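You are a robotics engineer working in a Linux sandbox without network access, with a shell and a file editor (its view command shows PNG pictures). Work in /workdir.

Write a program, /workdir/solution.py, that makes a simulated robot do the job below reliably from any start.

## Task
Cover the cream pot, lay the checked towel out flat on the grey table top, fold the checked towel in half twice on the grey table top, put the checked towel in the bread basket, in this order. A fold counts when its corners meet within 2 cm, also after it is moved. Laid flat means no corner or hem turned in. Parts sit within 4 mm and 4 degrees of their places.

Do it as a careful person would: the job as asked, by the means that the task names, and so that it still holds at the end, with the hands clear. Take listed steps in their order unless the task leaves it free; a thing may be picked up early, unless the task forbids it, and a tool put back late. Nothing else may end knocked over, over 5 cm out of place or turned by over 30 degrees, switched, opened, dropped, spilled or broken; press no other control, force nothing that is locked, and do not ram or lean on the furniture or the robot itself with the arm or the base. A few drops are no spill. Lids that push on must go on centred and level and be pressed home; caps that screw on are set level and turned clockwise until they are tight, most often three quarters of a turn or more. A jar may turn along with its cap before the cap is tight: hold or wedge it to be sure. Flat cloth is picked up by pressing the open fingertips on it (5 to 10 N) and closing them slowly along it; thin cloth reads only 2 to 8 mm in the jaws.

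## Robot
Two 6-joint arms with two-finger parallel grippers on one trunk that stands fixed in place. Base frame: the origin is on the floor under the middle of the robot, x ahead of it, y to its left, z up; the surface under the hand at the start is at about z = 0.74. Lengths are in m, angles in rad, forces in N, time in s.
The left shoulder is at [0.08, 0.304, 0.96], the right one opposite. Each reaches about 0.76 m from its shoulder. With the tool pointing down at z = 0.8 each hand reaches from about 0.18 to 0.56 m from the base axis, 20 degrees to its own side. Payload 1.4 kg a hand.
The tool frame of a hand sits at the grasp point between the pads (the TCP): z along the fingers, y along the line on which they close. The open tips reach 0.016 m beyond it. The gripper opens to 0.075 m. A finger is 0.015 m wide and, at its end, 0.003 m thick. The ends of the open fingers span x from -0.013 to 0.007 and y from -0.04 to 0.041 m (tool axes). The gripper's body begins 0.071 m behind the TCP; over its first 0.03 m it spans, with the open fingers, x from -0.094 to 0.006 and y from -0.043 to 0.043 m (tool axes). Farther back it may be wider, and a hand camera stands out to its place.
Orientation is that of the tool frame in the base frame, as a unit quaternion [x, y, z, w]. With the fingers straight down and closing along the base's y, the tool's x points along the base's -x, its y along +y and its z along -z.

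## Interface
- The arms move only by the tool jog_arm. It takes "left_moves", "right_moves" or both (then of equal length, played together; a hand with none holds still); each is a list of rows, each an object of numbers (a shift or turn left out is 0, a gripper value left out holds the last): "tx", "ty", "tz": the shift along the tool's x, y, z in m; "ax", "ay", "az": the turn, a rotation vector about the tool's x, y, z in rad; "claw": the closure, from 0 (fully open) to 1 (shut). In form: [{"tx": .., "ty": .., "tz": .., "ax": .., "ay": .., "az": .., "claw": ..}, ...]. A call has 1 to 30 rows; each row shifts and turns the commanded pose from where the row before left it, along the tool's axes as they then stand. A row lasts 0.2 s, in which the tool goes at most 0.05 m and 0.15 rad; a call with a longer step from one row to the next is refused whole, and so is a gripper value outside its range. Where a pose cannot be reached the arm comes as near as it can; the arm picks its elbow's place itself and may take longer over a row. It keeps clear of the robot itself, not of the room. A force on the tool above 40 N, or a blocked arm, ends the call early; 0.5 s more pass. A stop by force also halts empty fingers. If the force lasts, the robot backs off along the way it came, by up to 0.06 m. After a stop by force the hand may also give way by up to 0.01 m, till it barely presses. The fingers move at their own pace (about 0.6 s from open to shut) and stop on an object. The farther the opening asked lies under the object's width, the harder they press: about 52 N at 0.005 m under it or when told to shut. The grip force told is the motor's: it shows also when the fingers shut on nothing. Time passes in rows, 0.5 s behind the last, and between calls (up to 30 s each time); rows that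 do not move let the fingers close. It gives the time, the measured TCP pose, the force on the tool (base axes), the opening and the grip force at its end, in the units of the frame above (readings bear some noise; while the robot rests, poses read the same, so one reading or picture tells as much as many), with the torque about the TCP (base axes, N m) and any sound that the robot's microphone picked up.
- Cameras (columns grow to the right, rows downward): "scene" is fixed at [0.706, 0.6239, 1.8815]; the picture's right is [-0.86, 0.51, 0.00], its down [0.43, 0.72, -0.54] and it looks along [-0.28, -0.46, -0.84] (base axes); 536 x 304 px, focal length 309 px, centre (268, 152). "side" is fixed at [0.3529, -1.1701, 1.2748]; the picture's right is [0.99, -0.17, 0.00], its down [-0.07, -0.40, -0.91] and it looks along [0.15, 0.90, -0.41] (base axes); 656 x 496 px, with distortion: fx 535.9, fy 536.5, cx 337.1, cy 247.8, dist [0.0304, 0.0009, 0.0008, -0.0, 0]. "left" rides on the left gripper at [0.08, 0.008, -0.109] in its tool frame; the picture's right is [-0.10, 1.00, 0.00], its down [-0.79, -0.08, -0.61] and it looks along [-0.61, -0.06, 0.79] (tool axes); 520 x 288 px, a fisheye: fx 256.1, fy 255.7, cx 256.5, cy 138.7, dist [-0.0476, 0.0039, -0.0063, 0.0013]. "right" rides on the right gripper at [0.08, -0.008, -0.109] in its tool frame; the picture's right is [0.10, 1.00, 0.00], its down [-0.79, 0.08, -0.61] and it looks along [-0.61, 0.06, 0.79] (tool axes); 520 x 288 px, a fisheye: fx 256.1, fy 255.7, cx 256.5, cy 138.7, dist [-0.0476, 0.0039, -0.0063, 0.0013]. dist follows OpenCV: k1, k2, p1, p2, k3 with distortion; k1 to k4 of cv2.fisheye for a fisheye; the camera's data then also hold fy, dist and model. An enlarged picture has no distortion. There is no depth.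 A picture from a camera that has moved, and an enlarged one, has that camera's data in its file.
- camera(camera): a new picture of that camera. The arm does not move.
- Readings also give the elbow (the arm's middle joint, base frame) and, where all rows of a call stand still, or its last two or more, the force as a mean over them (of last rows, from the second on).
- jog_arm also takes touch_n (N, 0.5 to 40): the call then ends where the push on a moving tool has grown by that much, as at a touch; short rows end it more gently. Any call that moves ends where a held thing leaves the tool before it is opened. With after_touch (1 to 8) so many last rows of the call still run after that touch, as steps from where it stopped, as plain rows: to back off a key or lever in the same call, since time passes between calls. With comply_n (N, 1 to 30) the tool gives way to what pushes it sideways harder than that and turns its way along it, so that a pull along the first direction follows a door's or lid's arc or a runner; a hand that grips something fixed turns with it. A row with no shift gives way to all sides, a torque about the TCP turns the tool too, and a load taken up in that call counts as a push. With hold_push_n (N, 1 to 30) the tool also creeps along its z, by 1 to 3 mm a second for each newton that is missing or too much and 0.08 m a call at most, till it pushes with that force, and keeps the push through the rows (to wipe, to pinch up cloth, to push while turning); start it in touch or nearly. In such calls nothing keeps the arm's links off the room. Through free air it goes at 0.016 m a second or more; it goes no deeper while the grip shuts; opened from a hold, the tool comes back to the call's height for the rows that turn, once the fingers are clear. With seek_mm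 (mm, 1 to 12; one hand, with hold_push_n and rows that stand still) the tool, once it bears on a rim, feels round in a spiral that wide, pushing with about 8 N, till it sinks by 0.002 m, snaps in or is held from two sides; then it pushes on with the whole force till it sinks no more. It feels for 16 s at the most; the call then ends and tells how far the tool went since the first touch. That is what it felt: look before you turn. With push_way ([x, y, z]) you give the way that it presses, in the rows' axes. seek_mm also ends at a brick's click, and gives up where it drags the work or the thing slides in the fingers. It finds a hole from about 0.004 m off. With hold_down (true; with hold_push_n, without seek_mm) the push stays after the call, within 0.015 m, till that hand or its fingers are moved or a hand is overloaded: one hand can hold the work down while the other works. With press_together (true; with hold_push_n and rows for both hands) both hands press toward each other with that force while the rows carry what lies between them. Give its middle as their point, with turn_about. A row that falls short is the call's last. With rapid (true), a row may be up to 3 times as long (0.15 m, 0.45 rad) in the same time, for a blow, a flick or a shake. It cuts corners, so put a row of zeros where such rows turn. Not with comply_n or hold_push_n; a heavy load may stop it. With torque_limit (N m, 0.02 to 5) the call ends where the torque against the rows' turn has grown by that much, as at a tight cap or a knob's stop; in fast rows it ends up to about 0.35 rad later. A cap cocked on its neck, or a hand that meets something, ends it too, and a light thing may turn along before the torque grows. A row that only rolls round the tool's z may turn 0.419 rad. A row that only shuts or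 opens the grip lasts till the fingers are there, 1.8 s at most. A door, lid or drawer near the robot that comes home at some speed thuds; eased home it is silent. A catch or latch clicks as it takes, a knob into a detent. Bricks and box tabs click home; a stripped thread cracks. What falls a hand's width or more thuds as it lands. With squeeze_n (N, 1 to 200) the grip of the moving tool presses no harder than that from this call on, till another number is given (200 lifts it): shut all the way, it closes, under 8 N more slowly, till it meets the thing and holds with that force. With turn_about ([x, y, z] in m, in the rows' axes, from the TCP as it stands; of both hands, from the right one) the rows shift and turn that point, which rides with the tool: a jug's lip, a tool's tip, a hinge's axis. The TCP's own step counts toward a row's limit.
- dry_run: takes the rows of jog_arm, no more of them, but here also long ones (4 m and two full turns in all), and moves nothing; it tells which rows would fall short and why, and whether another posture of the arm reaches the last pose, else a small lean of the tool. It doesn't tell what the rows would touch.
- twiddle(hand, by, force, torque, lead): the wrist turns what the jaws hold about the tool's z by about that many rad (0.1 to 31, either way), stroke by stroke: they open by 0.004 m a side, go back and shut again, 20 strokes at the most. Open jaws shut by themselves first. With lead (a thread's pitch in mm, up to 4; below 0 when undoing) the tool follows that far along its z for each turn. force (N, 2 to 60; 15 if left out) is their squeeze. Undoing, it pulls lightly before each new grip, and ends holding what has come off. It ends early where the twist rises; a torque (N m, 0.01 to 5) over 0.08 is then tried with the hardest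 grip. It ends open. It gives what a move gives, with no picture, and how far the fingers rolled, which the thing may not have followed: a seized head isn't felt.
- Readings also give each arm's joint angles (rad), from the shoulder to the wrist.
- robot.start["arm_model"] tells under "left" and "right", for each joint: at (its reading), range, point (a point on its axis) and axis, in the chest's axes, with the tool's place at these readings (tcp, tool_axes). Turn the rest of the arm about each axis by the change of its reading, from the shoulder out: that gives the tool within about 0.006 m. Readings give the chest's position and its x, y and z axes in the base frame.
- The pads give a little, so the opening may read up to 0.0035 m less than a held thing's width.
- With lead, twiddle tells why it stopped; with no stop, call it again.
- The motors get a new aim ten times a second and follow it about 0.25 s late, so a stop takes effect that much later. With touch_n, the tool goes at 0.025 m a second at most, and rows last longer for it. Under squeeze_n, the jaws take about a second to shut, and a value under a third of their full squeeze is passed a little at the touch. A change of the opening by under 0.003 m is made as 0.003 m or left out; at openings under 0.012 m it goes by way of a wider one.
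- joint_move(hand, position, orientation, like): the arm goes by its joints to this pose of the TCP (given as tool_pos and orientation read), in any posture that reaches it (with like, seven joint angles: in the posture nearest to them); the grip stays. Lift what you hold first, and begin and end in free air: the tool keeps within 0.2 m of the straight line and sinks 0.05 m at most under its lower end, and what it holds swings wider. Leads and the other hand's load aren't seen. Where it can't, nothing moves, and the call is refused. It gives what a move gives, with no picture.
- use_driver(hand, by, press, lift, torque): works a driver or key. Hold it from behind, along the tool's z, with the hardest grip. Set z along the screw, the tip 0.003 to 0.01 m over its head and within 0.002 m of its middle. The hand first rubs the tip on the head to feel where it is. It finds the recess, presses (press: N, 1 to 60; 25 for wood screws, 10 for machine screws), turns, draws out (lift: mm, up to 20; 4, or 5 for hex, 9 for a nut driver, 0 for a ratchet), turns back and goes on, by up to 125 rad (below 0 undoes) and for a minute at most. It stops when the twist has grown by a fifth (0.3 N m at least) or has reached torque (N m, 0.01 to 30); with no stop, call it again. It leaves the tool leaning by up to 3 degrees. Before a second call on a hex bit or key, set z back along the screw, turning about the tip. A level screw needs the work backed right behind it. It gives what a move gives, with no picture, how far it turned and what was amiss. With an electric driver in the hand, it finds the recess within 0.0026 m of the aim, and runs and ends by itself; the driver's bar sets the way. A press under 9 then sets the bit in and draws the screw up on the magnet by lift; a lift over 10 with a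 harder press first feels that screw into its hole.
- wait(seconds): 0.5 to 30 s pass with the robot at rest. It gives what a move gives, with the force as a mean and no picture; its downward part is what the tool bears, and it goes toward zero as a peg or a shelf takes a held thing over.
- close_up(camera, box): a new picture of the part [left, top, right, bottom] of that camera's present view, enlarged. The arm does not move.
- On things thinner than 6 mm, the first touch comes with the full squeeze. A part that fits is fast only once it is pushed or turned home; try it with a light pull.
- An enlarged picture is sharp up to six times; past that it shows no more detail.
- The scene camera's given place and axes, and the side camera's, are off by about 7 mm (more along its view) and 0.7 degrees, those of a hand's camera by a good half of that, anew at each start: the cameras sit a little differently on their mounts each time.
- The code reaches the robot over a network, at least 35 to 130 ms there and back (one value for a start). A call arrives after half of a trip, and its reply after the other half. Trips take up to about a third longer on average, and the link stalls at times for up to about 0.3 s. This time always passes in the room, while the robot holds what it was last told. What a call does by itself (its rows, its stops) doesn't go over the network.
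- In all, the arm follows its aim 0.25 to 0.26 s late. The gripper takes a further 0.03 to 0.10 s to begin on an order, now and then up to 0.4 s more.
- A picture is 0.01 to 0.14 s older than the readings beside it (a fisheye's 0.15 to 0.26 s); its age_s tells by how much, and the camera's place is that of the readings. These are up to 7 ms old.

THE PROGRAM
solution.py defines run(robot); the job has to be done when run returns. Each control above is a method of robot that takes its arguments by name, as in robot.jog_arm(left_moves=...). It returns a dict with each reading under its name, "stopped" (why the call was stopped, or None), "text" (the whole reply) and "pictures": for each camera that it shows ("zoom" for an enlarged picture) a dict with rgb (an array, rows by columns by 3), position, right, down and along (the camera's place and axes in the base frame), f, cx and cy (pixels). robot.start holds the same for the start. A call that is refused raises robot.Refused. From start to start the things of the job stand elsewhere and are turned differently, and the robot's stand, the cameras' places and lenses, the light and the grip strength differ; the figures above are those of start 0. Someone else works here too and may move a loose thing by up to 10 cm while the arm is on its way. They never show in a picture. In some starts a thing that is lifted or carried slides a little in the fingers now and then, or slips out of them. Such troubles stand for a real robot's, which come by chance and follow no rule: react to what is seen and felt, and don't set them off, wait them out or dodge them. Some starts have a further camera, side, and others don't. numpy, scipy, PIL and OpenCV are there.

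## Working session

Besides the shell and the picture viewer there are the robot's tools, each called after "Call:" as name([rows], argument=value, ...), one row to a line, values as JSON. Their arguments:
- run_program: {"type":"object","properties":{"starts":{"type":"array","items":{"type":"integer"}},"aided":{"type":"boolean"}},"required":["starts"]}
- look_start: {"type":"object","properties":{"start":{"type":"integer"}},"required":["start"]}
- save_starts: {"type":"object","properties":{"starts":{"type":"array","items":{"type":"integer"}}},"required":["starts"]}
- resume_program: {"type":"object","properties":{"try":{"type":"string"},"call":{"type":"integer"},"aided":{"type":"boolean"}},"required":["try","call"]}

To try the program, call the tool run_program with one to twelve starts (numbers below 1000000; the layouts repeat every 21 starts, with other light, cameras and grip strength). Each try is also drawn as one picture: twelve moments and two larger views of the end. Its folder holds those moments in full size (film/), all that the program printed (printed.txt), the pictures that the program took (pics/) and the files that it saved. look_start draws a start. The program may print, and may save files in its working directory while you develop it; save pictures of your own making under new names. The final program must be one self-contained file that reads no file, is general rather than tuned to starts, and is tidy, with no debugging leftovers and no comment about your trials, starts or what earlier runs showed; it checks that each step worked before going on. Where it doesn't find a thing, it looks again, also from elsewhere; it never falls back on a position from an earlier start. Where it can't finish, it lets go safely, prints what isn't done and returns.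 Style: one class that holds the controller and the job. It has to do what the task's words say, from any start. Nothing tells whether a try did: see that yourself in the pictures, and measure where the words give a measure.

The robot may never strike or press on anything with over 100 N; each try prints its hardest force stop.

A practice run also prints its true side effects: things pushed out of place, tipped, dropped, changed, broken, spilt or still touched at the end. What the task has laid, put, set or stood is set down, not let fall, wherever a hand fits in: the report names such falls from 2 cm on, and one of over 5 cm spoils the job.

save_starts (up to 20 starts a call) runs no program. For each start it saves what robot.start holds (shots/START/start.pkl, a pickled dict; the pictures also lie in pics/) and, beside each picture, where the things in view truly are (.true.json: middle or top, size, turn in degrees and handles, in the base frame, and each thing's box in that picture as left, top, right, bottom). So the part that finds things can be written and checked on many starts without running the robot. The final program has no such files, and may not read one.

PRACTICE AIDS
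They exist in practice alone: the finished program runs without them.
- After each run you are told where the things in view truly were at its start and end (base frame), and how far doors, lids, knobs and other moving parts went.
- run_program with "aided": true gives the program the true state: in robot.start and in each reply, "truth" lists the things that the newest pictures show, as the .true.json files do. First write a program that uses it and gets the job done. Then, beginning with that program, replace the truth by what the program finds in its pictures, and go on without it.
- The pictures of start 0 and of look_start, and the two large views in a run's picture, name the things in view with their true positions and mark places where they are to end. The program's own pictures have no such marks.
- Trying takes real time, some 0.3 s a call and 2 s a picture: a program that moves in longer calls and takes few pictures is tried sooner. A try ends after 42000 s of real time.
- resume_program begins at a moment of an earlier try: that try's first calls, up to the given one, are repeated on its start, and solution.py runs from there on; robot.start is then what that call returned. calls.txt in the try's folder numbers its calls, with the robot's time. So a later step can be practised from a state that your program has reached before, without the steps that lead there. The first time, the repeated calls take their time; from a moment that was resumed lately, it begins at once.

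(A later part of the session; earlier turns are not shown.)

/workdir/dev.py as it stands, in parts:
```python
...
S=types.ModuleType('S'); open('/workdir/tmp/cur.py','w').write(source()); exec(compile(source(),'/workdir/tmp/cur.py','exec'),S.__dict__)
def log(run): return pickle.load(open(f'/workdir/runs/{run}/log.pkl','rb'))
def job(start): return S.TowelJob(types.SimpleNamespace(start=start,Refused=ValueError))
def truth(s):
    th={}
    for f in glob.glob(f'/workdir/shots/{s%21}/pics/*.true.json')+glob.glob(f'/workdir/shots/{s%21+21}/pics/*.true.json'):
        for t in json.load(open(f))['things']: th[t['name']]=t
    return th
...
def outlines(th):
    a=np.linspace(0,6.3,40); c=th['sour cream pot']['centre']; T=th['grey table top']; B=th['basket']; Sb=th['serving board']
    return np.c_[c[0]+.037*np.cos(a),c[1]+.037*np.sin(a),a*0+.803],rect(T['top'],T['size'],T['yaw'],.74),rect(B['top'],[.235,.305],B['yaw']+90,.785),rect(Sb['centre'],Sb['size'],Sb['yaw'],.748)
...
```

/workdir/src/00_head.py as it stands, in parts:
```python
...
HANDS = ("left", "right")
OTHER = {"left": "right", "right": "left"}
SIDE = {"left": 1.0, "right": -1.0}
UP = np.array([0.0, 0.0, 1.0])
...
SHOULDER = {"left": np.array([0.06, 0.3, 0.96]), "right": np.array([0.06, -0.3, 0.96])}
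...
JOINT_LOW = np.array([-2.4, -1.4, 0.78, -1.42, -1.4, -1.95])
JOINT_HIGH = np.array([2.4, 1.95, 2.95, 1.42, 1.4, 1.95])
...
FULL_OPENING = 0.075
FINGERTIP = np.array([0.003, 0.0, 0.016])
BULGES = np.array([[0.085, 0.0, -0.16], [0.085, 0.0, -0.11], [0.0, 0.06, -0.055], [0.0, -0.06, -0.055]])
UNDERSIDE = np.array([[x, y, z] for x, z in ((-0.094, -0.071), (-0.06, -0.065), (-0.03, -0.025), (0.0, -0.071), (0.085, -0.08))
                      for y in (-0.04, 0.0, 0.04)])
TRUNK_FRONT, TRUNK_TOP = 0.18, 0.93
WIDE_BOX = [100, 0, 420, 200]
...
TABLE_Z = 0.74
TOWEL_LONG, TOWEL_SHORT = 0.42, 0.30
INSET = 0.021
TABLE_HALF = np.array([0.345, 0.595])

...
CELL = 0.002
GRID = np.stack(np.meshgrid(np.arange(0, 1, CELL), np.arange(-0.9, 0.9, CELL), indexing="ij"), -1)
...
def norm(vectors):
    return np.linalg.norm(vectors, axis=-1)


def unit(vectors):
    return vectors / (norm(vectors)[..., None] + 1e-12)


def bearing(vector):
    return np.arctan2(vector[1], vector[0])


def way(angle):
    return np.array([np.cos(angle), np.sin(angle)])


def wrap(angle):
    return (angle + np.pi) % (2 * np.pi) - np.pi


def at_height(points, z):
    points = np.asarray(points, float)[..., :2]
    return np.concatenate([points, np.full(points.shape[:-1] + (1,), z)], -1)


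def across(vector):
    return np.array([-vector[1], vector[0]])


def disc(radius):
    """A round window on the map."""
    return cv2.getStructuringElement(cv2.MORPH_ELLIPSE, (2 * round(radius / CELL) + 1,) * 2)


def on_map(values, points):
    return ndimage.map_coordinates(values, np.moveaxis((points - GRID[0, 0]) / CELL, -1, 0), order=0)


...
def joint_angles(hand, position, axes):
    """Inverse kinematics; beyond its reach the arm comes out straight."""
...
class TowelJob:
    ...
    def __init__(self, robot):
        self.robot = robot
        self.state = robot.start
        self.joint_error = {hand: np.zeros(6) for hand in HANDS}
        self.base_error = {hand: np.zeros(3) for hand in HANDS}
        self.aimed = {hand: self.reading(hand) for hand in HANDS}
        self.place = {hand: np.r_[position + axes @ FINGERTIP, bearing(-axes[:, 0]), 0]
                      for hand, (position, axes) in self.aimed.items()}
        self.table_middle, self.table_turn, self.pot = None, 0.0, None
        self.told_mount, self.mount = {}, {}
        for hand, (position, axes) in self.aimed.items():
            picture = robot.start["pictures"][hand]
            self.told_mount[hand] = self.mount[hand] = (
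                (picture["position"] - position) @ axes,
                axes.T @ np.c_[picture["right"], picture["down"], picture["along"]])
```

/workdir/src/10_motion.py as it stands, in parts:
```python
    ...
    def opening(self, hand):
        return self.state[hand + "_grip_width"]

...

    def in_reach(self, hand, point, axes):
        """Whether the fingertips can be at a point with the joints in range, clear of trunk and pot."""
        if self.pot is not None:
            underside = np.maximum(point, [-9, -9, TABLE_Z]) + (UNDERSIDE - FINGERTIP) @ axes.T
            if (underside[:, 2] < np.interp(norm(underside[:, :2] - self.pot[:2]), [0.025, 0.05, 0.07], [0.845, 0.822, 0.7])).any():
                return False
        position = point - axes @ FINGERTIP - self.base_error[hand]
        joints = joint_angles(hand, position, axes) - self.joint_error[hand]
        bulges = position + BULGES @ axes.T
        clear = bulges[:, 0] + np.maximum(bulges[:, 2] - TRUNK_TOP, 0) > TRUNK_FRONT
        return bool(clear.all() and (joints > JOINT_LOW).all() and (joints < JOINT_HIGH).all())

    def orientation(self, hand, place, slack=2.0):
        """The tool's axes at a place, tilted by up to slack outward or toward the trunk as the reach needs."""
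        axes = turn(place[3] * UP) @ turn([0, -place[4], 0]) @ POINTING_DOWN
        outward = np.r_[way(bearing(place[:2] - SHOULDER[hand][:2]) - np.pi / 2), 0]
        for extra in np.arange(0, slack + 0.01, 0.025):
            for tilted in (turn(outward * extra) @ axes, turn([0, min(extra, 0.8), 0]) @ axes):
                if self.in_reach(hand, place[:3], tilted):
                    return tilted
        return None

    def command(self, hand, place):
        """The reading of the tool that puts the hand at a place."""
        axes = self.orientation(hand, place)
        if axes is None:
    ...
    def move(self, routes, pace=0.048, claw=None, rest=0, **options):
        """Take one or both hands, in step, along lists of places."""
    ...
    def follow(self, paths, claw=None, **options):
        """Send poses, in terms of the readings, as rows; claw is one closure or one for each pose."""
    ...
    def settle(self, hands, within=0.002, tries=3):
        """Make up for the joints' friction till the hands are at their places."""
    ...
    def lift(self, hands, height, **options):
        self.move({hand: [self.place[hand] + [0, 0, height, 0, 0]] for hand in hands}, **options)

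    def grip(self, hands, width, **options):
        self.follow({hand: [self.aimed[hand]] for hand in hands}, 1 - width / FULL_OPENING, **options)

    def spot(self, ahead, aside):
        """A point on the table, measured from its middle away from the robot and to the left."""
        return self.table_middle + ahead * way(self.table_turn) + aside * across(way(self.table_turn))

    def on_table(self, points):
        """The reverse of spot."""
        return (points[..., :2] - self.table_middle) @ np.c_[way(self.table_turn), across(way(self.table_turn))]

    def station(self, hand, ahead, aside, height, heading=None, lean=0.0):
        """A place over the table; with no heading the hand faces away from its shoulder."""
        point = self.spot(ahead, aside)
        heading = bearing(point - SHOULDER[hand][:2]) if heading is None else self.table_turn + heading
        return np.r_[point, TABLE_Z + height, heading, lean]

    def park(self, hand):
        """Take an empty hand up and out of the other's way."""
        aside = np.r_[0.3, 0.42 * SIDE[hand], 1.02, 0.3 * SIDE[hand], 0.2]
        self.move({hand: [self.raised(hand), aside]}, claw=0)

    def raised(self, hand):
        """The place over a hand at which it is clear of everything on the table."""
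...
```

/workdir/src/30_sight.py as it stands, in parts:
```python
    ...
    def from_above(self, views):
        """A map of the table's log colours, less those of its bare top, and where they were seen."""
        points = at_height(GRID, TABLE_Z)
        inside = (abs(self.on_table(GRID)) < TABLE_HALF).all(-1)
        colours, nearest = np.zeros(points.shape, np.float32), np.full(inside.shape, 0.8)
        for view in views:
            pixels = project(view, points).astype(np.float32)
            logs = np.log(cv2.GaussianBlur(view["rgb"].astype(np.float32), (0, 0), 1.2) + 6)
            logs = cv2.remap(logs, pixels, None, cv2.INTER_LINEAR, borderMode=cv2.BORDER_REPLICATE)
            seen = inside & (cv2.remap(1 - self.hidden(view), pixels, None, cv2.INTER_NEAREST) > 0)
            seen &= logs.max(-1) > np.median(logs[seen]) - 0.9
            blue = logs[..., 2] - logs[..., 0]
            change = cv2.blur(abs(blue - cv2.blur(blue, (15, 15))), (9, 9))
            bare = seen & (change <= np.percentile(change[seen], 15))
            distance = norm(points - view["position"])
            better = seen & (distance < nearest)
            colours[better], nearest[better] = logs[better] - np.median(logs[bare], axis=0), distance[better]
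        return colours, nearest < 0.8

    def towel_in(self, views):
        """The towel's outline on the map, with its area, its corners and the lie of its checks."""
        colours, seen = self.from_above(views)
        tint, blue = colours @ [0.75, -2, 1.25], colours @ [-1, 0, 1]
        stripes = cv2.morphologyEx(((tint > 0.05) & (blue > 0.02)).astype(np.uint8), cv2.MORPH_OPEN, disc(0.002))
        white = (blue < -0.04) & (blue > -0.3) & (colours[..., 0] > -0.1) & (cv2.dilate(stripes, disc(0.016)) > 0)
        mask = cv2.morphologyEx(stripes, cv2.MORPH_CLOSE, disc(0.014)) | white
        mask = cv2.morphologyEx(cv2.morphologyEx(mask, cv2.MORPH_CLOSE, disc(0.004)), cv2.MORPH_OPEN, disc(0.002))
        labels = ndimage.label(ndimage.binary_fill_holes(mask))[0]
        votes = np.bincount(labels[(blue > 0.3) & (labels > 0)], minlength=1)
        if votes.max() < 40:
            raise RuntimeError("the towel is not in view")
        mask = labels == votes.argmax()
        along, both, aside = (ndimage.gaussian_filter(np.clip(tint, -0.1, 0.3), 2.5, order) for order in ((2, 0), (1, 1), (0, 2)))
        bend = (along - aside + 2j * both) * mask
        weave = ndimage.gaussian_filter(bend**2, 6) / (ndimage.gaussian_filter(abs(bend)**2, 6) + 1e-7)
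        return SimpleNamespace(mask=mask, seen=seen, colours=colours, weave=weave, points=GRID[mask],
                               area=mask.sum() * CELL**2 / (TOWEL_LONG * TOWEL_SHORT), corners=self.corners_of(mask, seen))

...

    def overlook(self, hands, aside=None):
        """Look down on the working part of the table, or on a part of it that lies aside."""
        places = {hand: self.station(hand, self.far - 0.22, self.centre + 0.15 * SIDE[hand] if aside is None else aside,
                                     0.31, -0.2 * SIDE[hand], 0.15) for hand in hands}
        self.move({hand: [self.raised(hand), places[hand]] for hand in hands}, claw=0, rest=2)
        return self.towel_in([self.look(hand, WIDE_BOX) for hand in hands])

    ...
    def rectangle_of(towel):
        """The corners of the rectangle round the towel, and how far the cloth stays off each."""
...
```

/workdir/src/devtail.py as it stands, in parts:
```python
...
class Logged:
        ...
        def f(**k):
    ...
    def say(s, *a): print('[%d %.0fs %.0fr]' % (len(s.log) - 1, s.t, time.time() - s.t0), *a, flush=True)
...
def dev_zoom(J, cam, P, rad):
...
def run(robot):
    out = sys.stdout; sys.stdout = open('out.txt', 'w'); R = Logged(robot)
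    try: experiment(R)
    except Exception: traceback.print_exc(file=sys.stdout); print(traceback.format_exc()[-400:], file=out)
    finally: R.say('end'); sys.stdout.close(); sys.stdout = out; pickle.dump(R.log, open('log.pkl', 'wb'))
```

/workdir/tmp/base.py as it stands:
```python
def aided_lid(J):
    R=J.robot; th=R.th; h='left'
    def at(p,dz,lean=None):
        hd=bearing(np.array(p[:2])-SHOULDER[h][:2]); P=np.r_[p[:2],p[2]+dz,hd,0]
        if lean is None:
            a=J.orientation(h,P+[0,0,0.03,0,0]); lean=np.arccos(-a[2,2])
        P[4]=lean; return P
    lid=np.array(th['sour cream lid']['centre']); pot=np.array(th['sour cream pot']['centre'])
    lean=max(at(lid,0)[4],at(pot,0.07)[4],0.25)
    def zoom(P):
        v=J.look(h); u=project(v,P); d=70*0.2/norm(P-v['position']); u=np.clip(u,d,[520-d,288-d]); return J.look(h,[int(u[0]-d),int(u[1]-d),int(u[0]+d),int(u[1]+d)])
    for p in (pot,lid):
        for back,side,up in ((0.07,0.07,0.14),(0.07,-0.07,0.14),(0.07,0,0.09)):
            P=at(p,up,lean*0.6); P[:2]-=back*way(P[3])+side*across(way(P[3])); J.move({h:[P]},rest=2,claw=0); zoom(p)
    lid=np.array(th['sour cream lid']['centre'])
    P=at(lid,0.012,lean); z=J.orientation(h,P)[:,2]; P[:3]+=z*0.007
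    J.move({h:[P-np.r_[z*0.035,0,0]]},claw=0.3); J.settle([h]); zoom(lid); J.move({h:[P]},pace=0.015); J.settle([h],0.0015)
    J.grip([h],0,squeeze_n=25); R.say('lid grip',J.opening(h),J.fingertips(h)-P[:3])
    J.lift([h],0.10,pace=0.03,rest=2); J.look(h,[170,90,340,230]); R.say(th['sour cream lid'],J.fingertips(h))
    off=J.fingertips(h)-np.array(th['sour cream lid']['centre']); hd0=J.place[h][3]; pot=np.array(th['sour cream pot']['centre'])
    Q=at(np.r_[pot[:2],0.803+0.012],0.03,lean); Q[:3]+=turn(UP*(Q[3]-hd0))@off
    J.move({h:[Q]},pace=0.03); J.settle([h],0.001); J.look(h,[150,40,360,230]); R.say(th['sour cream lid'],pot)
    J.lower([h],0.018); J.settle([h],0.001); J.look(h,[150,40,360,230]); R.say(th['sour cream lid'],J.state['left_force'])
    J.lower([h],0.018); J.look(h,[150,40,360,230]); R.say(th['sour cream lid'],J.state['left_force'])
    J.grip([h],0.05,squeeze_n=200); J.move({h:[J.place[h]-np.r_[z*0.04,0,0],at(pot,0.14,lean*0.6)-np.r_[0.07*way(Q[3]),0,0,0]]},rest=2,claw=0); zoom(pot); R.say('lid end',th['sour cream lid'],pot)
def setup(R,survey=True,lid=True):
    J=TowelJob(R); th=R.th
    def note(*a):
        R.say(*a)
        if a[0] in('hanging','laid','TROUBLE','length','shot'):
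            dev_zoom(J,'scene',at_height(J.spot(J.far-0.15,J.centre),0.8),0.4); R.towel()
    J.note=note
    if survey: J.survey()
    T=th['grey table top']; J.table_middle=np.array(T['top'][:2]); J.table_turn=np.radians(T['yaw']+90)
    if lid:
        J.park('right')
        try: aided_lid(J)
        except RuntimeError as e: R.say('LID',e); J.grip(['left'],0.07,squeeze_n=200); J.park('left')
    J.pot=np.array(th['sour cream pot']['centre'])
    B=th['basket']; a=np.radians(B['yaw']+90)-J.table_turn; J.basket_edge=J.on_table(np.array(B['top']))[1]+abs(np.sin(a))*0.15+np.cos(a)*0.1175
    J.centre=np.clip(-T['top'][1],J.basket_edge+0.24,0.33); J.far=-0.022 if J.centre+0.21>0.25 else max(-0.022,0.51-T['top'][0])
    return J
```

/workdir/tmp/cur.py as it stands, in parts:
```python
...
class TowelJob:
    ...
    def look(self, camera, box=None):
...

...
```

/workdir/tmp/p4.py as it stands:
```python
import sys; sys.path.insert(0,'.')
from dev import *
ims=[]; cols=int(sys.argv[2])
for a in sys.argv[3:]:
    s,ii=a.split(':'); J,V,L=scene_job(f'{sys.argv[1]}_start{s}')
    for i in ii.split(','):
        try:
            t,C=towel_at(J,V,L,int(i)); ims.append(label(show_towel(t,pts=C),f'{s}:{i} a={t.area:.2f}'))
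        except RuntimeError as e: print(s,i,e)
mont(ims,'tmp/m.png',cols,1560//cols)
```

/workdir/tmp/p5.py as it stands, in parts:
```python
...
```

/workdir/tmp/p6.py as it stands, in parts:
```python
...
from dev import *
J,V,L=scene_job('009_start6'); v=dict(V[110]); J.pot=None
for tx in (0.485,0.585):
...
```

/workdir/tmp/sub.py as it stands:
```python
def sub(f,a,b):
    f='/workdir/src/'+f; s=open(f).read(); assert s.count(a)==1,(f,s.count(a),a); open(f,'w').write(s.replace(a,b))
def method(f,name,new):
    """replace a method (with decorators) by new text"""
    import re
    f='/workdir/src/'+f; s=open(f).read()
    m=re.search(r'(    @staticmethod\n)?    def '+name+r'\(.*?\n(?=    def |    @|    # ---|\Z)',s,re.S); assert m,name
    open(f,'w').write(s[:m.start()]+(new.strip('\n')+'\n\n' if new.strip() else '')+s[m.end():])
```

View /workdir/tmp/m.png

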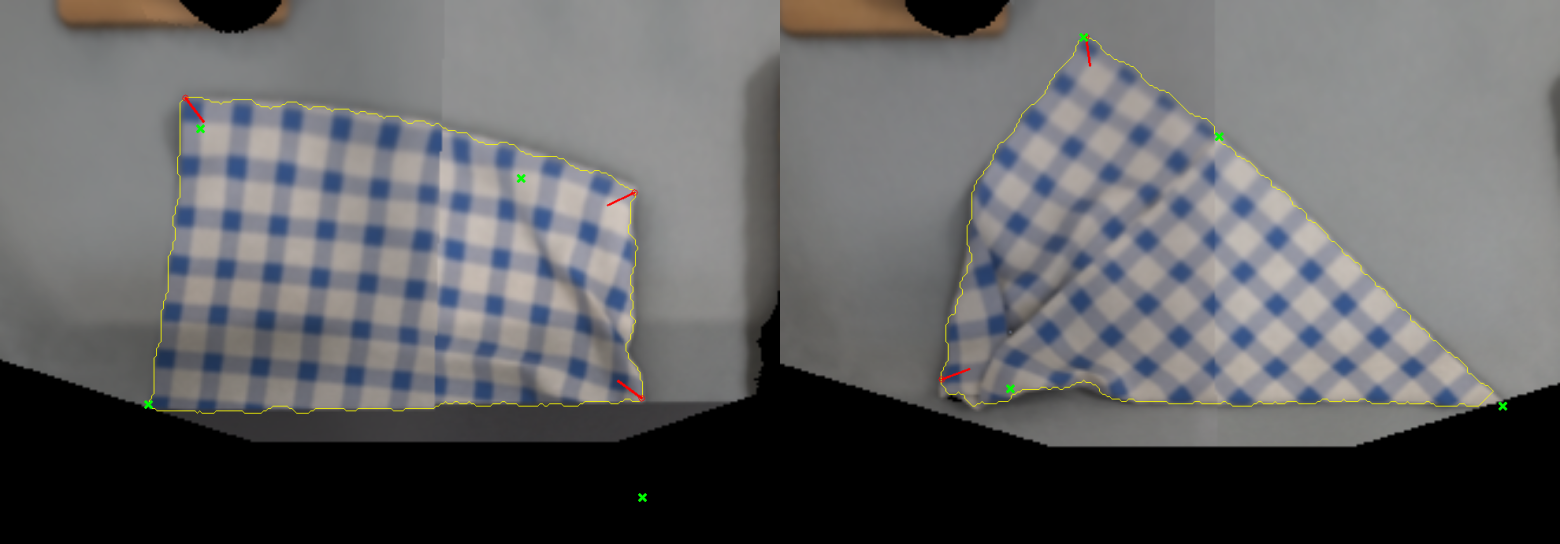

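```bash
cd /workdir
python3 - <<'E'
import sys; sys.path.insert(0,'tmp')
from sub import *
sub('00_head.py','0.42, 0.30','0.47, 0.33')
sub('00_head.py','self.table_middle, self.table_turn, self.pot = None, 0.0, None','self.table_middle, self.table_turn, self.pot, self.basket = None, 0.0, None, None')
sub('00_head.py','TABLE_HALF = np','BASKET_HALF, BASKET_TOP = np.array([0.1525, 0.1175]), 0.785\nTABLE_HALF = np')
method('10_motion.py','in_reach','''
    def in_reach(self, hand, point, axes):
        """Whether the fingertips can be at a point with the joints in range and the hand clear of things."""
        position = point - axes @ FINGERTIP - self.base_error[hand]
        joints = joint_angles(hand, position, axes) - self.joint_error[hand]
        bulges = position + BULGES @ axes.T
        underside = np.maximum(point, [-9, -9, TABLE_Z]) + (UNDERSIDE - FINGERTIP) @ axes.T
        return bool((joints > JOINT_LOW).all() and (joints < JOINT_HIGH).all()
                    and (bulges[:, 0] + np.maximum(bulges[:, 2] - TRUNK_TOP, 0) > TRUNK_FRONT).all()
                    and (underside[:, 2] > self.skyline(underside)).all())

    def skyline(self, points):
        """How high the covered pot and the basket's rim stand at some points, with a margin."""
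        heights = np.zeros(len(points))
        if self.pot is not None:
            heights = np.interp(norm(points[:, :2] - self.pot[:2]), [0.025, 0.05, 0.07], [0.845, 0.822, 0.7])
        if self.basket is not None:
            heights = np.maximum(heights, (abs(self.off_basket(points)) < 0.02) * (BASKET_TOP + 0.005))
        return heights

    def off_basket(self, points):
        """How far points lie outside the basket's rim, seen from above."""
        along = way(self.basket[2])
        return (abs((points[..., :2] - self.basket[:2]) @ np.c_[along, across(along)]) - BASKET_HALF).max(-1)
''')
method('10_motion.py','lower','''
    def lower(self, hand, step, **options):
        """Go down by a step in short rows, keeping what settling has made up."""
        position, axes = self.aimed[hand]
        self.place[hand][:3] += step
        shares = np.linspace(0, 1, int(norm(step) / 0.012) + 2)[1:]
        self.follow({hand: [(position + share * step, axes) for share in shares]}, **options)
''')
sub('30_sight.py','''inside = (abs(self.on_table(GRID)) < TABLE_HALF).all(-1)''','''inside = (abs(self.on_table(GRID)) < TABLE_HALF + 0.03).all(-1)''')
sub('30_sight.py','''(colours[..., 0] > -0.1) & (cv2.dilate(stripes, disc(0.016)) > 0)''','''(colours[..., 0] > -0.1) & (cv2.dilate(stripes, disc(0.016)) > 0)
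        white &= (abs(self.on_table(GRID)) < TABLE_HALF - 0.004).all(-1)''')
sub('30_sight.py','''        return SimpleNamespace(mask=mask, seen=seen, colours=colours, weave=weave, points=GRID[mask],
                               area=mask.sum() * CELL**2 / (TOWEL_LONG * TOWEL_SHORT), corners=self.corners_of(mask, seen))''','''        towel = SimpleNamespace(mask=mask, seen=seen, colours=colours, weave=weave, points=GRID[mask],
                                area=mask.sum() * CELL**2 / (TOWEL_LONG * TOWEL_SHORT))
        towel.corners = self.corners_of(towel)
        return towel''')
method('30_sight.py','corners_of','''
    def corners_of(self, towel):
        """The points of an outline, each with its tip, the way into the cloth and how like a hemmed corner it is."""
        window = disc(0.03).astype(np.float32)
        share = cv2.filter2D((towel.mask | ~towel.seen).astype(np.float32), -1, window / window.sum())
        share = np.where(towel.mask & ~ndimage.binary_erosion(towel.mask), share, 1)
        corners = []
        for index in np.argwhere((share < 0.39) & (share == ndimage.minimum_filter(share, 21))):
            tip = GRID[tuple(index)]
            inward = unit(towel.points[norm(towel.points - tip) < 0.04].mean(0) - tip)
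            weave = on_map(towel.weave, tip + np.outer([0.025, 0.04, 0.055], inward)).mean()
            likeness = -(weave * np.exp(-4j * bearing(inward))).real - 10 * max(abs(share[tuple(index)] - 0.26) - 0.02, 0)
            free = self.off_basket(tip) > 0.025 and (abs(self.on_table(tip + 0.02 * inward)) < TABLE_HALF).all()
            if free and all(norm(corner.tip - tip) > 0.02 for corner in corners):
                corners.append(SimpleNamespace(tip=tip, inward=inward, likeness=likeness))
        return corners
''')
method('30_sight.py','overlook','''
    def overlook(self, hands=HANDS, aside=None):
        """Look down on the working part of the table, or with one hand on what lies aside."""
        aside = self.centre if aside is None else aside
        places = {hand: self.station(hand, -0.24, aside + 0.17 * SIDE[hand], 0.32, -0.85 * SIDE[hand], 0.15) for hand in hands}
        self.move({hand: [self.raised(hand), places[hand]] for hand in hands}, claw=0, rest=2)
        return self.towel_in([self.look(hand, WIDE_BOX) for hand in hands])
''')
E
cat > src/40_towel.py <<'E'
    # ------------------------------------------------------------------ handling cloth

    def grasp_place(self, hand, point, along):
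        """The place on the table whose jaws close most nearly across a direction, with little lean."""
        outward = bearing(point - SHOULDER[hand][:2])
        choices = []
        for offset, flip, lean in itertools.product(np.arange(-12, 13) * 0.1, (0, np.pi), np.arange(-12, 19) * 0.05):
            roll = wrap(bearing(along) + flip + offset - outward)
            cost = abs(offset) + 0.7 * abs(lean) + 0.1 * abs(roll) + max(abs(roll) - 1.6, 0)
            choices.append((cost, outward + roll, lean))
        for _, heading, lean in sorted(choices):
            if all(self.orientation(hand, np.r_[point, TABLE_Z + height, heading, lean], 0) is not None
                   for height in (-0.035, 0.04)):
                return np.r_[point, TABLE_Z, heading, lean]
        raise RuntimeError(f"the {hand} hand cannot reach the towel at {point.round(2)}")

    def pinch(self, hand, place, width):
        """Press the open fingertips on the table at a place, shut them and lift. Tells whether they caught cloth."""
        closure = 1 - width / FULL_OPENING
        self.move({hand: [np.r_[place[:2], self.raised(hand)[2], place[3:]], place + [0, 0, 0.02, 0, 0]]}, claw=closure)
        self.settle([hand], 0.0025, 2)
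        # The soft arm slides outward as it presses, so it aims a little toward its shoulder.
        self.lower(hand, np.r_[0.005 * unit(SHOULDER[hand][:2] - place[:2]), -0.03])
        self.follow({hand: [self.aimed[hand]] * 3}, [closure, closure, 1], hold_push_n=7,
                    push_way=(-UP @ self.aimed[hand][1]).tolist())
        try:
            self.move({hand: [place + [0, 0, 0.06, 0, 0]]}, pace=0.02)
        except RuntimeError:
            return False
        return self.holds(hand)

    def holds(self, hand):
        return 0.0011 < self.opening(hand) < 0.018

    def check_hold(self, hands):
        if not all(self.holds(hand) for hand in hands):
            raise RuntimeError("the towel has slipped from the jaws")

    def take_corner(self, hand, corner, inset=INSET):
        """Look at a corner from close by and pinch it with a finger on each side of its tip."""
        for deeper in (0, 0.005, 0.01):
            place = self.grasp_place(hand, corner.tip + inset * corner.inward, corner.inward)
            self.move({hand: [self.raised(hand), place + [0, 0, 0.13, 0, 0]]}, claw=0, rest=2)
            found = self.towel_in([self.look(hand, WIDE_BOX)]).corners
            found = [seen for seen in found if norm(seen.tip - corner.tip) < 0.05]
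            if not found:
                raise RuntimeError("the corner is not where it was")
            corner = min(found, key=lambda seen: norm(seen.tip - corner.tip))
            place = self.grasp_place(hand, corner.tip + (inset + deeper) * corner.inward, corner.inward)
            if self.pinch(hand, place, min(2 * (inset + deeper) + 0.01, 0.072)):
                return corner
            self.note("missed")
        raise RuntimeError("the jaws do not catch the corner")

    def take_hem(self, hem, inset=INSET):
        """Pinch both corners of a hem, the first giving slack for the second."""
        first = max(HANDS, key=lambda hand: norm(hem.corners[hand].tip - SHOULDER[hand][:2]))
        second = OTHER[first]
        self.park(second)
        self.take_corner(first, hem.corners[first], inset)
        slack = 0.025 * unit(hem.corners[second].tip - hem.corners[first].tip)
        self.move({first: [np.r_[self.place[first][:2] + slack, TABLE_Z + 0.03, self.place[first][3:]]]})
        self.take_corner(second, hem.corners[second], inset)
        self.check_hold(HANDS)

    def let_go(self, hands, floor=TABLE_Z):
        """Set the cloth down where it is held, open the jaws and take them up."""
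        self.move({hand: [np.r_[self.place[hand][:2], floor + 0.008, self.place[hand][3:]]] for hand in hands}, pace=0.03)
        self.settle(hands, 0.003, 2)
        self.grip(hands, 0.045)
        self.lift(hands, 0.1, pace=0.03)

    def recover(self):
        """After a setback: set down on the table what the hands hold, and take them clear."""
        for hand in HANDS:
            if self.holds(hand):
                ahead, aside = np.clip(self.on_table(self.place[hand]), [-0.24, self.centre - 0.2], [-0.12, self.centre + 0.17])
                self.move({hand: [self.raised(hand), self.station(hand, ahead, aside, 0.06)]})
                self.let_go([hand])
            self.park(hand)

    # ------------------------------------------------------------------ laying the towel out flat

    def trail(self, hand, height, start, end, low):
        """Let the towel hang from a hand, then draw it along the table so that its lowest point trails."""
        here = self.on_table(self.place[hand])
        self.move({hand: [self.station(hand, (here[0] - 0.19) / 2, here[1], 0.2), self.station(hand, -0.19, start, height)]}, rest=4)
        self.check_hold([hand])
        self.move({hand: [self.station(hand, -0.19, start + 0.35 * (end - start), height - 0.13),
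                          self.station(hand, -0.19, end, low)]}, pace=0.035)
        self.check_hold([hand])

    @staticmethod
    def trailing_corner(towel, point):
        if not towel.corners:
            raise RuntimeError("the towel shows no corner")
        return max(towel.corners, key=lambda corner: norm(corner.tip - point[:2]) + 0.04 * corner.likeness)

    def shake_out(self, towel):
        """Pick the heap up near its edge and draw it out. Returns the corner that trails."""
        middle = towel.points.mean(0)
        hand = "left" if middle[1] > 0.14 else "right"
        self.park(OTHER[hand])
        points = towel.points[ndimage.distance_transform_edt(towel.mask)[towel.mask] * CELL > 0.022]
        point = points[norm(points - self.spot(-0.2, self.centre - 0.1)).argmin()]
        if not self.pinch(hand, self.grasp_place(hand, point, across(middle - point)), 0.04):
            raise RuntimeError("the jaws do not catch the towel")
        level = self.on_table(np.array([0.4, 0.0]))[1]
        end = np.clip(level + 0.3 * SIDE[hand], self.basket_edge + 0.12, 0.49)
        self.trail(hand, 0.52, np.clip(end - 0.42 * SIDE[hand], self.basket_edge + 0.12, 0.47), end, 0.05)
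        held = self.place[hand]
        self.let_go([hand])
        return self.trailing_corner(self.overlook(), held)

    def open_diagonal(self, corner):
        """From one corner get the opposite one too, and lay the towel down doubled between them."""
        self.park("left")
        self.take_corner("right", corner, 0.025)
        start = np.clip(self.on_table(np.array([0.4, 0.13]))[1], self.basket_edge + 0.34, 0.45)
        self.trail("right", 0.61, start, start - 0.5, 0.2)
        self.take_corner("left", self.trailing_corner(self.overlook(["left"], start - 0.05), self.place["right"]), 0.025)
        centre = np.clip(self.on_table(np.array([0.4, 0.0]))[1], self.basket_edge + 0.34, 0.28)
        end = max(-0.315, self.on_table(np.array([0.2, 0.0]))[0])
        self.lay(centre, 0.252, -0.5, [(-0.02, 0.35), (-0.035, 0.32), (-0.12, 0.24), (end, 0.03)])

    def lay(self, centre, half, heading, course):
        """Let the towel hang between both hands, carry it through (ahead, height) pairs and let go."""
        routes = {hand: [self.station(hand, ahead, centre + half * SIDE[hand], height, heading * SIDE[hand])
                         for ahead, height in course] for hand in HANDS}
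        midway = {hand: np.r_[self.place[hand][:2] * 0.6 + routes[hand][0][:2] * 0.4, TABLE_Z + 0.24,
                              (self.place[hand][3:] + routes[hand][0][3:]) / 2] for hand in HANDS}
        self.move({hand: [midway[hand], routes[hand][0]] for hand in HANDS}, pace=0.04, rest=5)
        self.check_hold(HANDS)
        self.note("hanging")
        self.move({hand: routes[hand][1:] for hand in HANDS}, pace=0.025)
        self.check_hold(HANDS)
        self.let_go(HANDS)

    def long_hems(self, towel):
        """Pairs of corners between which a long hem lies on top, the likeliest first."""
        hems = []
        for pair in itertools.combinations(towel.corners, 2):
            left, right = sorted(pair, key=lambda corner: -self.on_table(corner.tip)[1])
            length, along = norm(left.tip - right.tip), unit(left.tip - right.tip)
            inward = across(along) * np.sign(across(along) @ (left.inward + right.inward))
            strip = np.linspace(left.tip - 0.04 * along, right.tip + 0.04 * along, 30) + 0.025 * inward
            aligned = (on_map(towel.weave * towel.mask, strip) * np.exp(-4j * bearing(along))).real.mean()
            score = aligned - 4 * abs(length - TOWEL_LONG) + 0.15 * (left.likeness + right.likeness)
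            if TOWEL_LONG - 0.11 < length < TOWEL_LONG + 0.025 and abs(along @ way(self.table_turn)) < 0.85:
                hems.append(SimpleNamespace(score=score, corners={"left": left, "right": right}, length=length,
                                            far=inward @ way(self.table_turn) < 0,
                                            clean=aligned > 0.55 and min(left.likeness, right.likeness) > 0.55))
        return sorted(hems, key=lambda hem: -hem.score)

    def spread(self, hem):
        """Let the towel hang from a long hem and lay it out, away from the robot or toward it.

        The corners that trail come down clean, and a hem with clean corners goes back to its own side.
        """
        self.take_hem(hem, INSET if hem.clean else 0.025)
        half, nearest = TOWEL_LONG / 2 - 0.033, self.on_table(np.array([0.205, 0.0]))[0]
        if hem.far if hem.clean else nearest > -0.3:
            start = max(nearest, -0.39)
            self.lay(self.centre, half, 0.75 * hem.clean, [(start + 0.02, 0.36), (start, 0.34), (start + 0.08, 0.27), (-0.07, 0.06), (-0.026, 0.025)])
        else:
            end = max(nearest - (0.037 if hem.clean else 0), -0.327)
            self.lay(self.centre, half, -0.6 * hem.clean * (end > nearest), [(-0.005, 0.37), (-0.005, 0.34), (-0.06, 0.28), (end, 0.025)])

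    def is_flat(self, towel):
        box, gaps = self.rectangle_of(towel)
        sides = np.sort(norm(box[1:3] - box[:2]))
        self.note("flat?", round(towel.area, 3), sides, gaps, self.on_table(box)[:, 0])
        return towel.area > 0.96 and gaps.max() < 0.014 and (abs(sides - [TOWEL_SHORT, TOWEL_LONG]) < 0.02).all()

    def flatten(self, towel):
        for _ in range(5):
            hems = self.long_hems(towel)
            self.note("hems", [(round(hem.score, 2), round(hem.length, 3), int(hem.far), int(hem.clean)) for hem in hems[:3]])
            try:
                if hems and hems[0].score > 0.2 and towel.area > 0.35:
                    self.spread(hems[0])
                else:
                    plain = [corner for corner in towel.corners if corner.likeness > 0.6 and corner.tip[1] < 0.2]
                    self.open_diagonal(max(plain, key=lambda corner: corner.likeness) if plain else self.shake_out(towel))
            except RuntimeError as trouble:
                self.note("TROUBLE", trouble)
                self.recover()
            towel = self.overlook()
            self.note("laid")
            if self.is_flat(towel):
                return towel
        raise RuntimeError("the towel does not lie flat")

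E
cat > src/50_fold.py <<'E'
    # ------------------------------------------------------------------ folding the towel and putting it away

    def frame_of(self, towel):
        """The middle of the rectangle round the towel, and the steps from there to its far and its left side."""
        box = self.rectangle_of(towel)[0]
        ahead, aside = sorted((box[1:3] - box[:2]) / 2, key=lambda step: -abs(unit(step) @ way(self.table_turn)))
        return box.mean(0), ahead * np.sign(ahead @ way(self.table_turn)), aside * np.sign(aside @ across(way(self.table_turn)))

    def fold_lengthwise(self, towel, beyond=0.0, gather=0.016, spin=0.0):
        """Bring the far corners over onto the near ones."""
        middle, ahead, aside = self.frame_of(towel)
        forward, left = unit(ahead), unit(aside)
        corners = {hand: SimpleNamespace(tip=middle + ahead + aside * SIDE[hand], inward=-unit(forward + left * SIDE[hand]))
                   for hand in HANDS}
        self.take_hem(SimpleNamespace(corners=corners))
        inset = INSET * np.sqrt(0.5)
        ends = {hand: middle - ahead + aside * SIDE[hand] + (inset - beyond) * forward - (inset + gather) * left * SIDE[hand]
                for hand in HANDS}
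        pull = max(0.225 - min(end[0] for end in ends.values()), 0)

        def places(back, height):
            return {hand: np.r_[ends[hand] + back * forward, TABLE_Z + height, self.place[hand][3] + spin * SIDE[hand] * (back < 0.1), 0]
                    for hand in HANDS}

        course = [places(0.25, 0.07), places(0.15, 0.14)]
        if pull:
            course = [places(0.28, 0.08), places(0.2 + pull, 0.15), places(0.15 + pull, 0.15)]
        course.append(places(0.045 + pull, 0.07))
        self.move({hand: [step[hand] for step in course] for hand in HANDS}, pace=0.025, rest=2)
        self.check_hold(HANDS)
        for hand in HANDS:
            expected = middle - ahead + aside * SIDE[hand] + pull * forward
            found = [corner.tip for corner in self.towel_in([self.look(hand, WIDE_BOX)]).corners]
            tip = min(found, key=lambda tip: norm(tip - expected), default=expected)
            self.note("near corner", hand, expected, tip)
            ends[hand] += pull * forward + (tip - expected) * (norm(tip - expected) < 0.02 + pull)
        self.move({hand: [np.r_[ends[hand], TABLE_Z + 0.02, self.place[hand][3:]]] for hand in HANDS}, pace=0.02)
        self.check_hold(HANDS)
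        self.let_go(HANDS, TABLE_Z + 0.002)

    def take_end(self, hand, towel, side, inset=0.012, width=0.05):
        """Pinch all layers in the middle of the towel's left or right end, with one finger beside it on the table."""
        middle, ahead, aside = self.frame_of(towel)
        self.park(OTHER[hand])
        place = self.grasp_place(hand, middle + side * (aside - inset * unit(aside)), ahead)
        self.move({hand: [self.raised(hand), place + [0, 0, 0.13, 0, 0]]})
        if not self.pinch(hand, place, width):
            raise RuntimeError("the jaws do not catch the towel's end")

    def fold_across(self, towel, beyond=0.0):
        """Bring the left end over onto the right one."""
        middle, ahead, aside = self.frame_of(towel)
        self.take_end("left", towel, 1)
        left, turned = unit(aside), self.place["left"][3:]
        end = middle - aside + (0.03 - beyond) * left
        self.move({"left": [np.r_[end + back * left, TABLE_Z + height, turned]
                            for back, height in ((0.33, 0.1), (0.2, 0.19), (0.08, 0.1), (0, 0.025))]}, pace=0.025)
        self.check_hold(["left"])
        self.let_go(["left"], TABLE_Z + 0.005)

    def put_in_basket(self, towel):
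        """Carry the folded towel by its open end, and lay it along the basket."""
        self.take_end("right", towel, -1)
        heading = self.place["right"][3]
        sign = 1 if self.basket[0] < 0.38 else -1
        along = way(self.basket[2]) * sign
        turned = self.basket[2] + sign * np.pi / 2
        here = self.place["right"]
        self.move({"right": [np.r_[here[:2] + 0.1 * across(way(self.table_turn)), TABLE_Z + 0.17, here[3:]],
                             np.r_[here[:2] + 0.1 * across(way(self.table_turn)), TABLE_Z + 0.3, here[3:]],
                             np.r_[self.basket[:2] - 0.125 * along, TABLE_Z + 0.3, turned, 0]]}, pace=0.03, rest=5)
        self.check_hold(["right"])
        self.note("hanging")
        self.move({"right": [np.r_[self.basket[:2] + step * along, TABLE_Z + height, turned, 0]
                             for step, height in ((-0.125, 0.245), (-0.07, 0.19), (0.09, 0.04))]}, pace=0.02)
        self.let_go(["right"], TABLE_Z + 0.008)
        self.park("right")

E
python3 - <<'E'
s=open('/workdir/tmp/base.py').read()
s=s.replace("J.lower([h],0.018)","J.lower(h,-0.018*UP)").replace("J.spot(J.far-0.15,J.centre)","J.spot(-0.17,J.centre)")
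s=s[:s.index("    J.centre=np.clip")]+"    J.basket=np.r_[B['top'][:2],np.radians(B['yaw']+90)]; J.centre=np.clip(-T['top'][1],0.26,0.345)\n    return J\n"
s+='''def gaps(R,tag,pairs):
    C=R.towel(); R.say('GAP',tag,[(C[a]-C[b])*1000 for a,b in pairs])
'''
open('/workdir/tmp/base.py','w').write(s)
s=open('/workdir/src/devtail.py').read().replace("print(traceback.format_exc()[-400:], file=out)","print(traceback.format_exc()[-80:], file=out)")
open('/workdir/src/devtail.py','w').write(s)
E
cat > tmp/e2.py <<'E'
def experiment(R):
    J=setup(R,lid=R.th['sour cream lid']['tilt']==0); c=J.on_table(np.array(R.th['checked towel']['centre']))
    J.park('right'); towel=J.overlook(['left'],c[1]-0.05)
    towel=J.flatten(towel); R.say('FLAT')
    J.fold_lengthwise(towel); towel=J.overlook(); J.note('shot'); gaps(R,1,((0,3),(1,2)))
    J.fold_across(towel); towel=J.overlook(); J.note('shot'); gaps(R,2,((0,3),(1,2),(0,1),(2,3)))
    J.put_in_basket(towel); dev_zoom(J,'scene',at_height(J.basket,0.75),0.22); gaps(R,3,((0,3),(1,2),(0,1),(2,3)))
E
./build.sh tmp/base.py tmp/e2.py
cat > tmp/k2.py <<'E'
"""kinematic walk-through of the stations with a fake robot"""
import sys; sys.path.insert(0,'.')
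from dev import *
L=log('009_start6'); N=types.SimpleNamespace
for s in range(21):
    if s==3: continue
    J=job(L[0][2]); th=truth(s); T=th['grey table top']; B=th['basket']; J.table_middle=np.array(T['top'][:2]); J.pot=np.r_[J.spot(.05,.305),.775]
    J.basket=np.r_[B['top'][:2],np.radians(B['yaw']+90)]; a=J.basket[2]; J.basket_edge=J.on_table(J.basket)[1]+abs(np.sin(a))*0.15+np.cos(a)*0.1175; J.centre=np.clip(-T['top'][1],0.26,0.345)
    J.follow=lambda *a,**k:None; J.settle=lambda *a,**k:None; J.holds=lambda h:True; J.note=lambda *a:None; J.look=lambda *a:None
    C=lambda x,y,a:N(tip=J.spot(x,y),inward=S.way(a),likeness=1)
    def rectangle(x0,x1,y0,y1):
        T_=J.on_table(S.GRID); m=(T_[...,0]>x0)&(T_[...,0]<x1)&(T_[...,1]>y0)&(T_[...,1]<y1)
        return N(mask=m,points=S.GRID[m],corners=[C(x1,y1,-2.36),C(x1,y0,2.36),C(x0,y1,-.78),C(x0,y0,.78)])
    c=J.centre; flat=rectangle(-.338,-.008,c-.235,c+.235); x0=max(-.338,.21-T['top'][0]); bad=[]
    def t(name,seen,f):
        J.towel_in=lambda v:seen; J.place={h:np.r_[0.3,.42*S.SIDE[h],1.02,0,.2] for h in S.HANDS}
        try: f()
        except RuntimeError as e: bad.append(f'{name}: {e}')
    heap=rectangle(-.24,-.06,.35,.53); t('shake',heap,lambda:J.shake_out(heap)); t('look',flat,lambda:J.overlook())
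    tail=N(corners=[C(-.19,.1-T['top'][1],-1.57)]); t('diag',tail,lambda:J.open_diagonal(tail.corners[0]))
    near=rectangle(max(-.338,.19-T['top'][0]),-.008,c-.235,c+.235)
    for far in (0,1):
        for clean in (0,1): t(f'spread{far}{clean}',near,lambda:J.spread(N(far=far,clean=clean,corners=dict(zip(S.HANDS,near.corners[2-2*far:])))))
    t('fold1',flat,lambda:J.fold_lengthwise(flat)); t('fold2',flat,lambda:J.fold_across(rectangle(x0,x0+.17,c-.235,c+.235))); t('basket',flat,lambda:J.put_in_basket(rectangle(x0,x0+.17,c-.235,c)))
    print(s,T['top'][:2],bad)
E
OMP_NUM_THREADS=1 python3 tmp/k2.py
```

```text
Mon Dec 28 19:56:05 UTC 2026
0 [0.485, -0.025] ['fold1: the right hand cannot reach [0.16 0.03 0.82]']
1 [0.585, -0.225] []
2 [0.635, -0.175] []
4 [0.535, -0.375] []
5 [0.585, -0.225] []
6 [0.585, -0.125] []
7 [0.585, -0.225] []
8 [0.535, -0.375] []
9 [0.585, -0.125] []
10 [0.585, -0.125] []
11 [0.585, -0.225] []
12 [0.535, -0.075] ['basket: the right hand cannot reach [ 0.25 -0.45  1.04]']
13 [0.535, -0.175] []
14 [0.585, -0.025] []
15 [0.485, -0.125] ['basket: the right hand cannot reach [ 0.2  -0.32  1.04]']
16 [0.585, -0.025] []
17 [0.585, -0.225] []
18 [0.485, -0.125] ['basket: the right hand cannot reach [ 0.22 -0.49  1.04]']
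19 [0.535, -0.175] ['basket: the right hand cannot reach [ 0.26 -0.48  1.04]']
20 [0.585, -0.125] []
```

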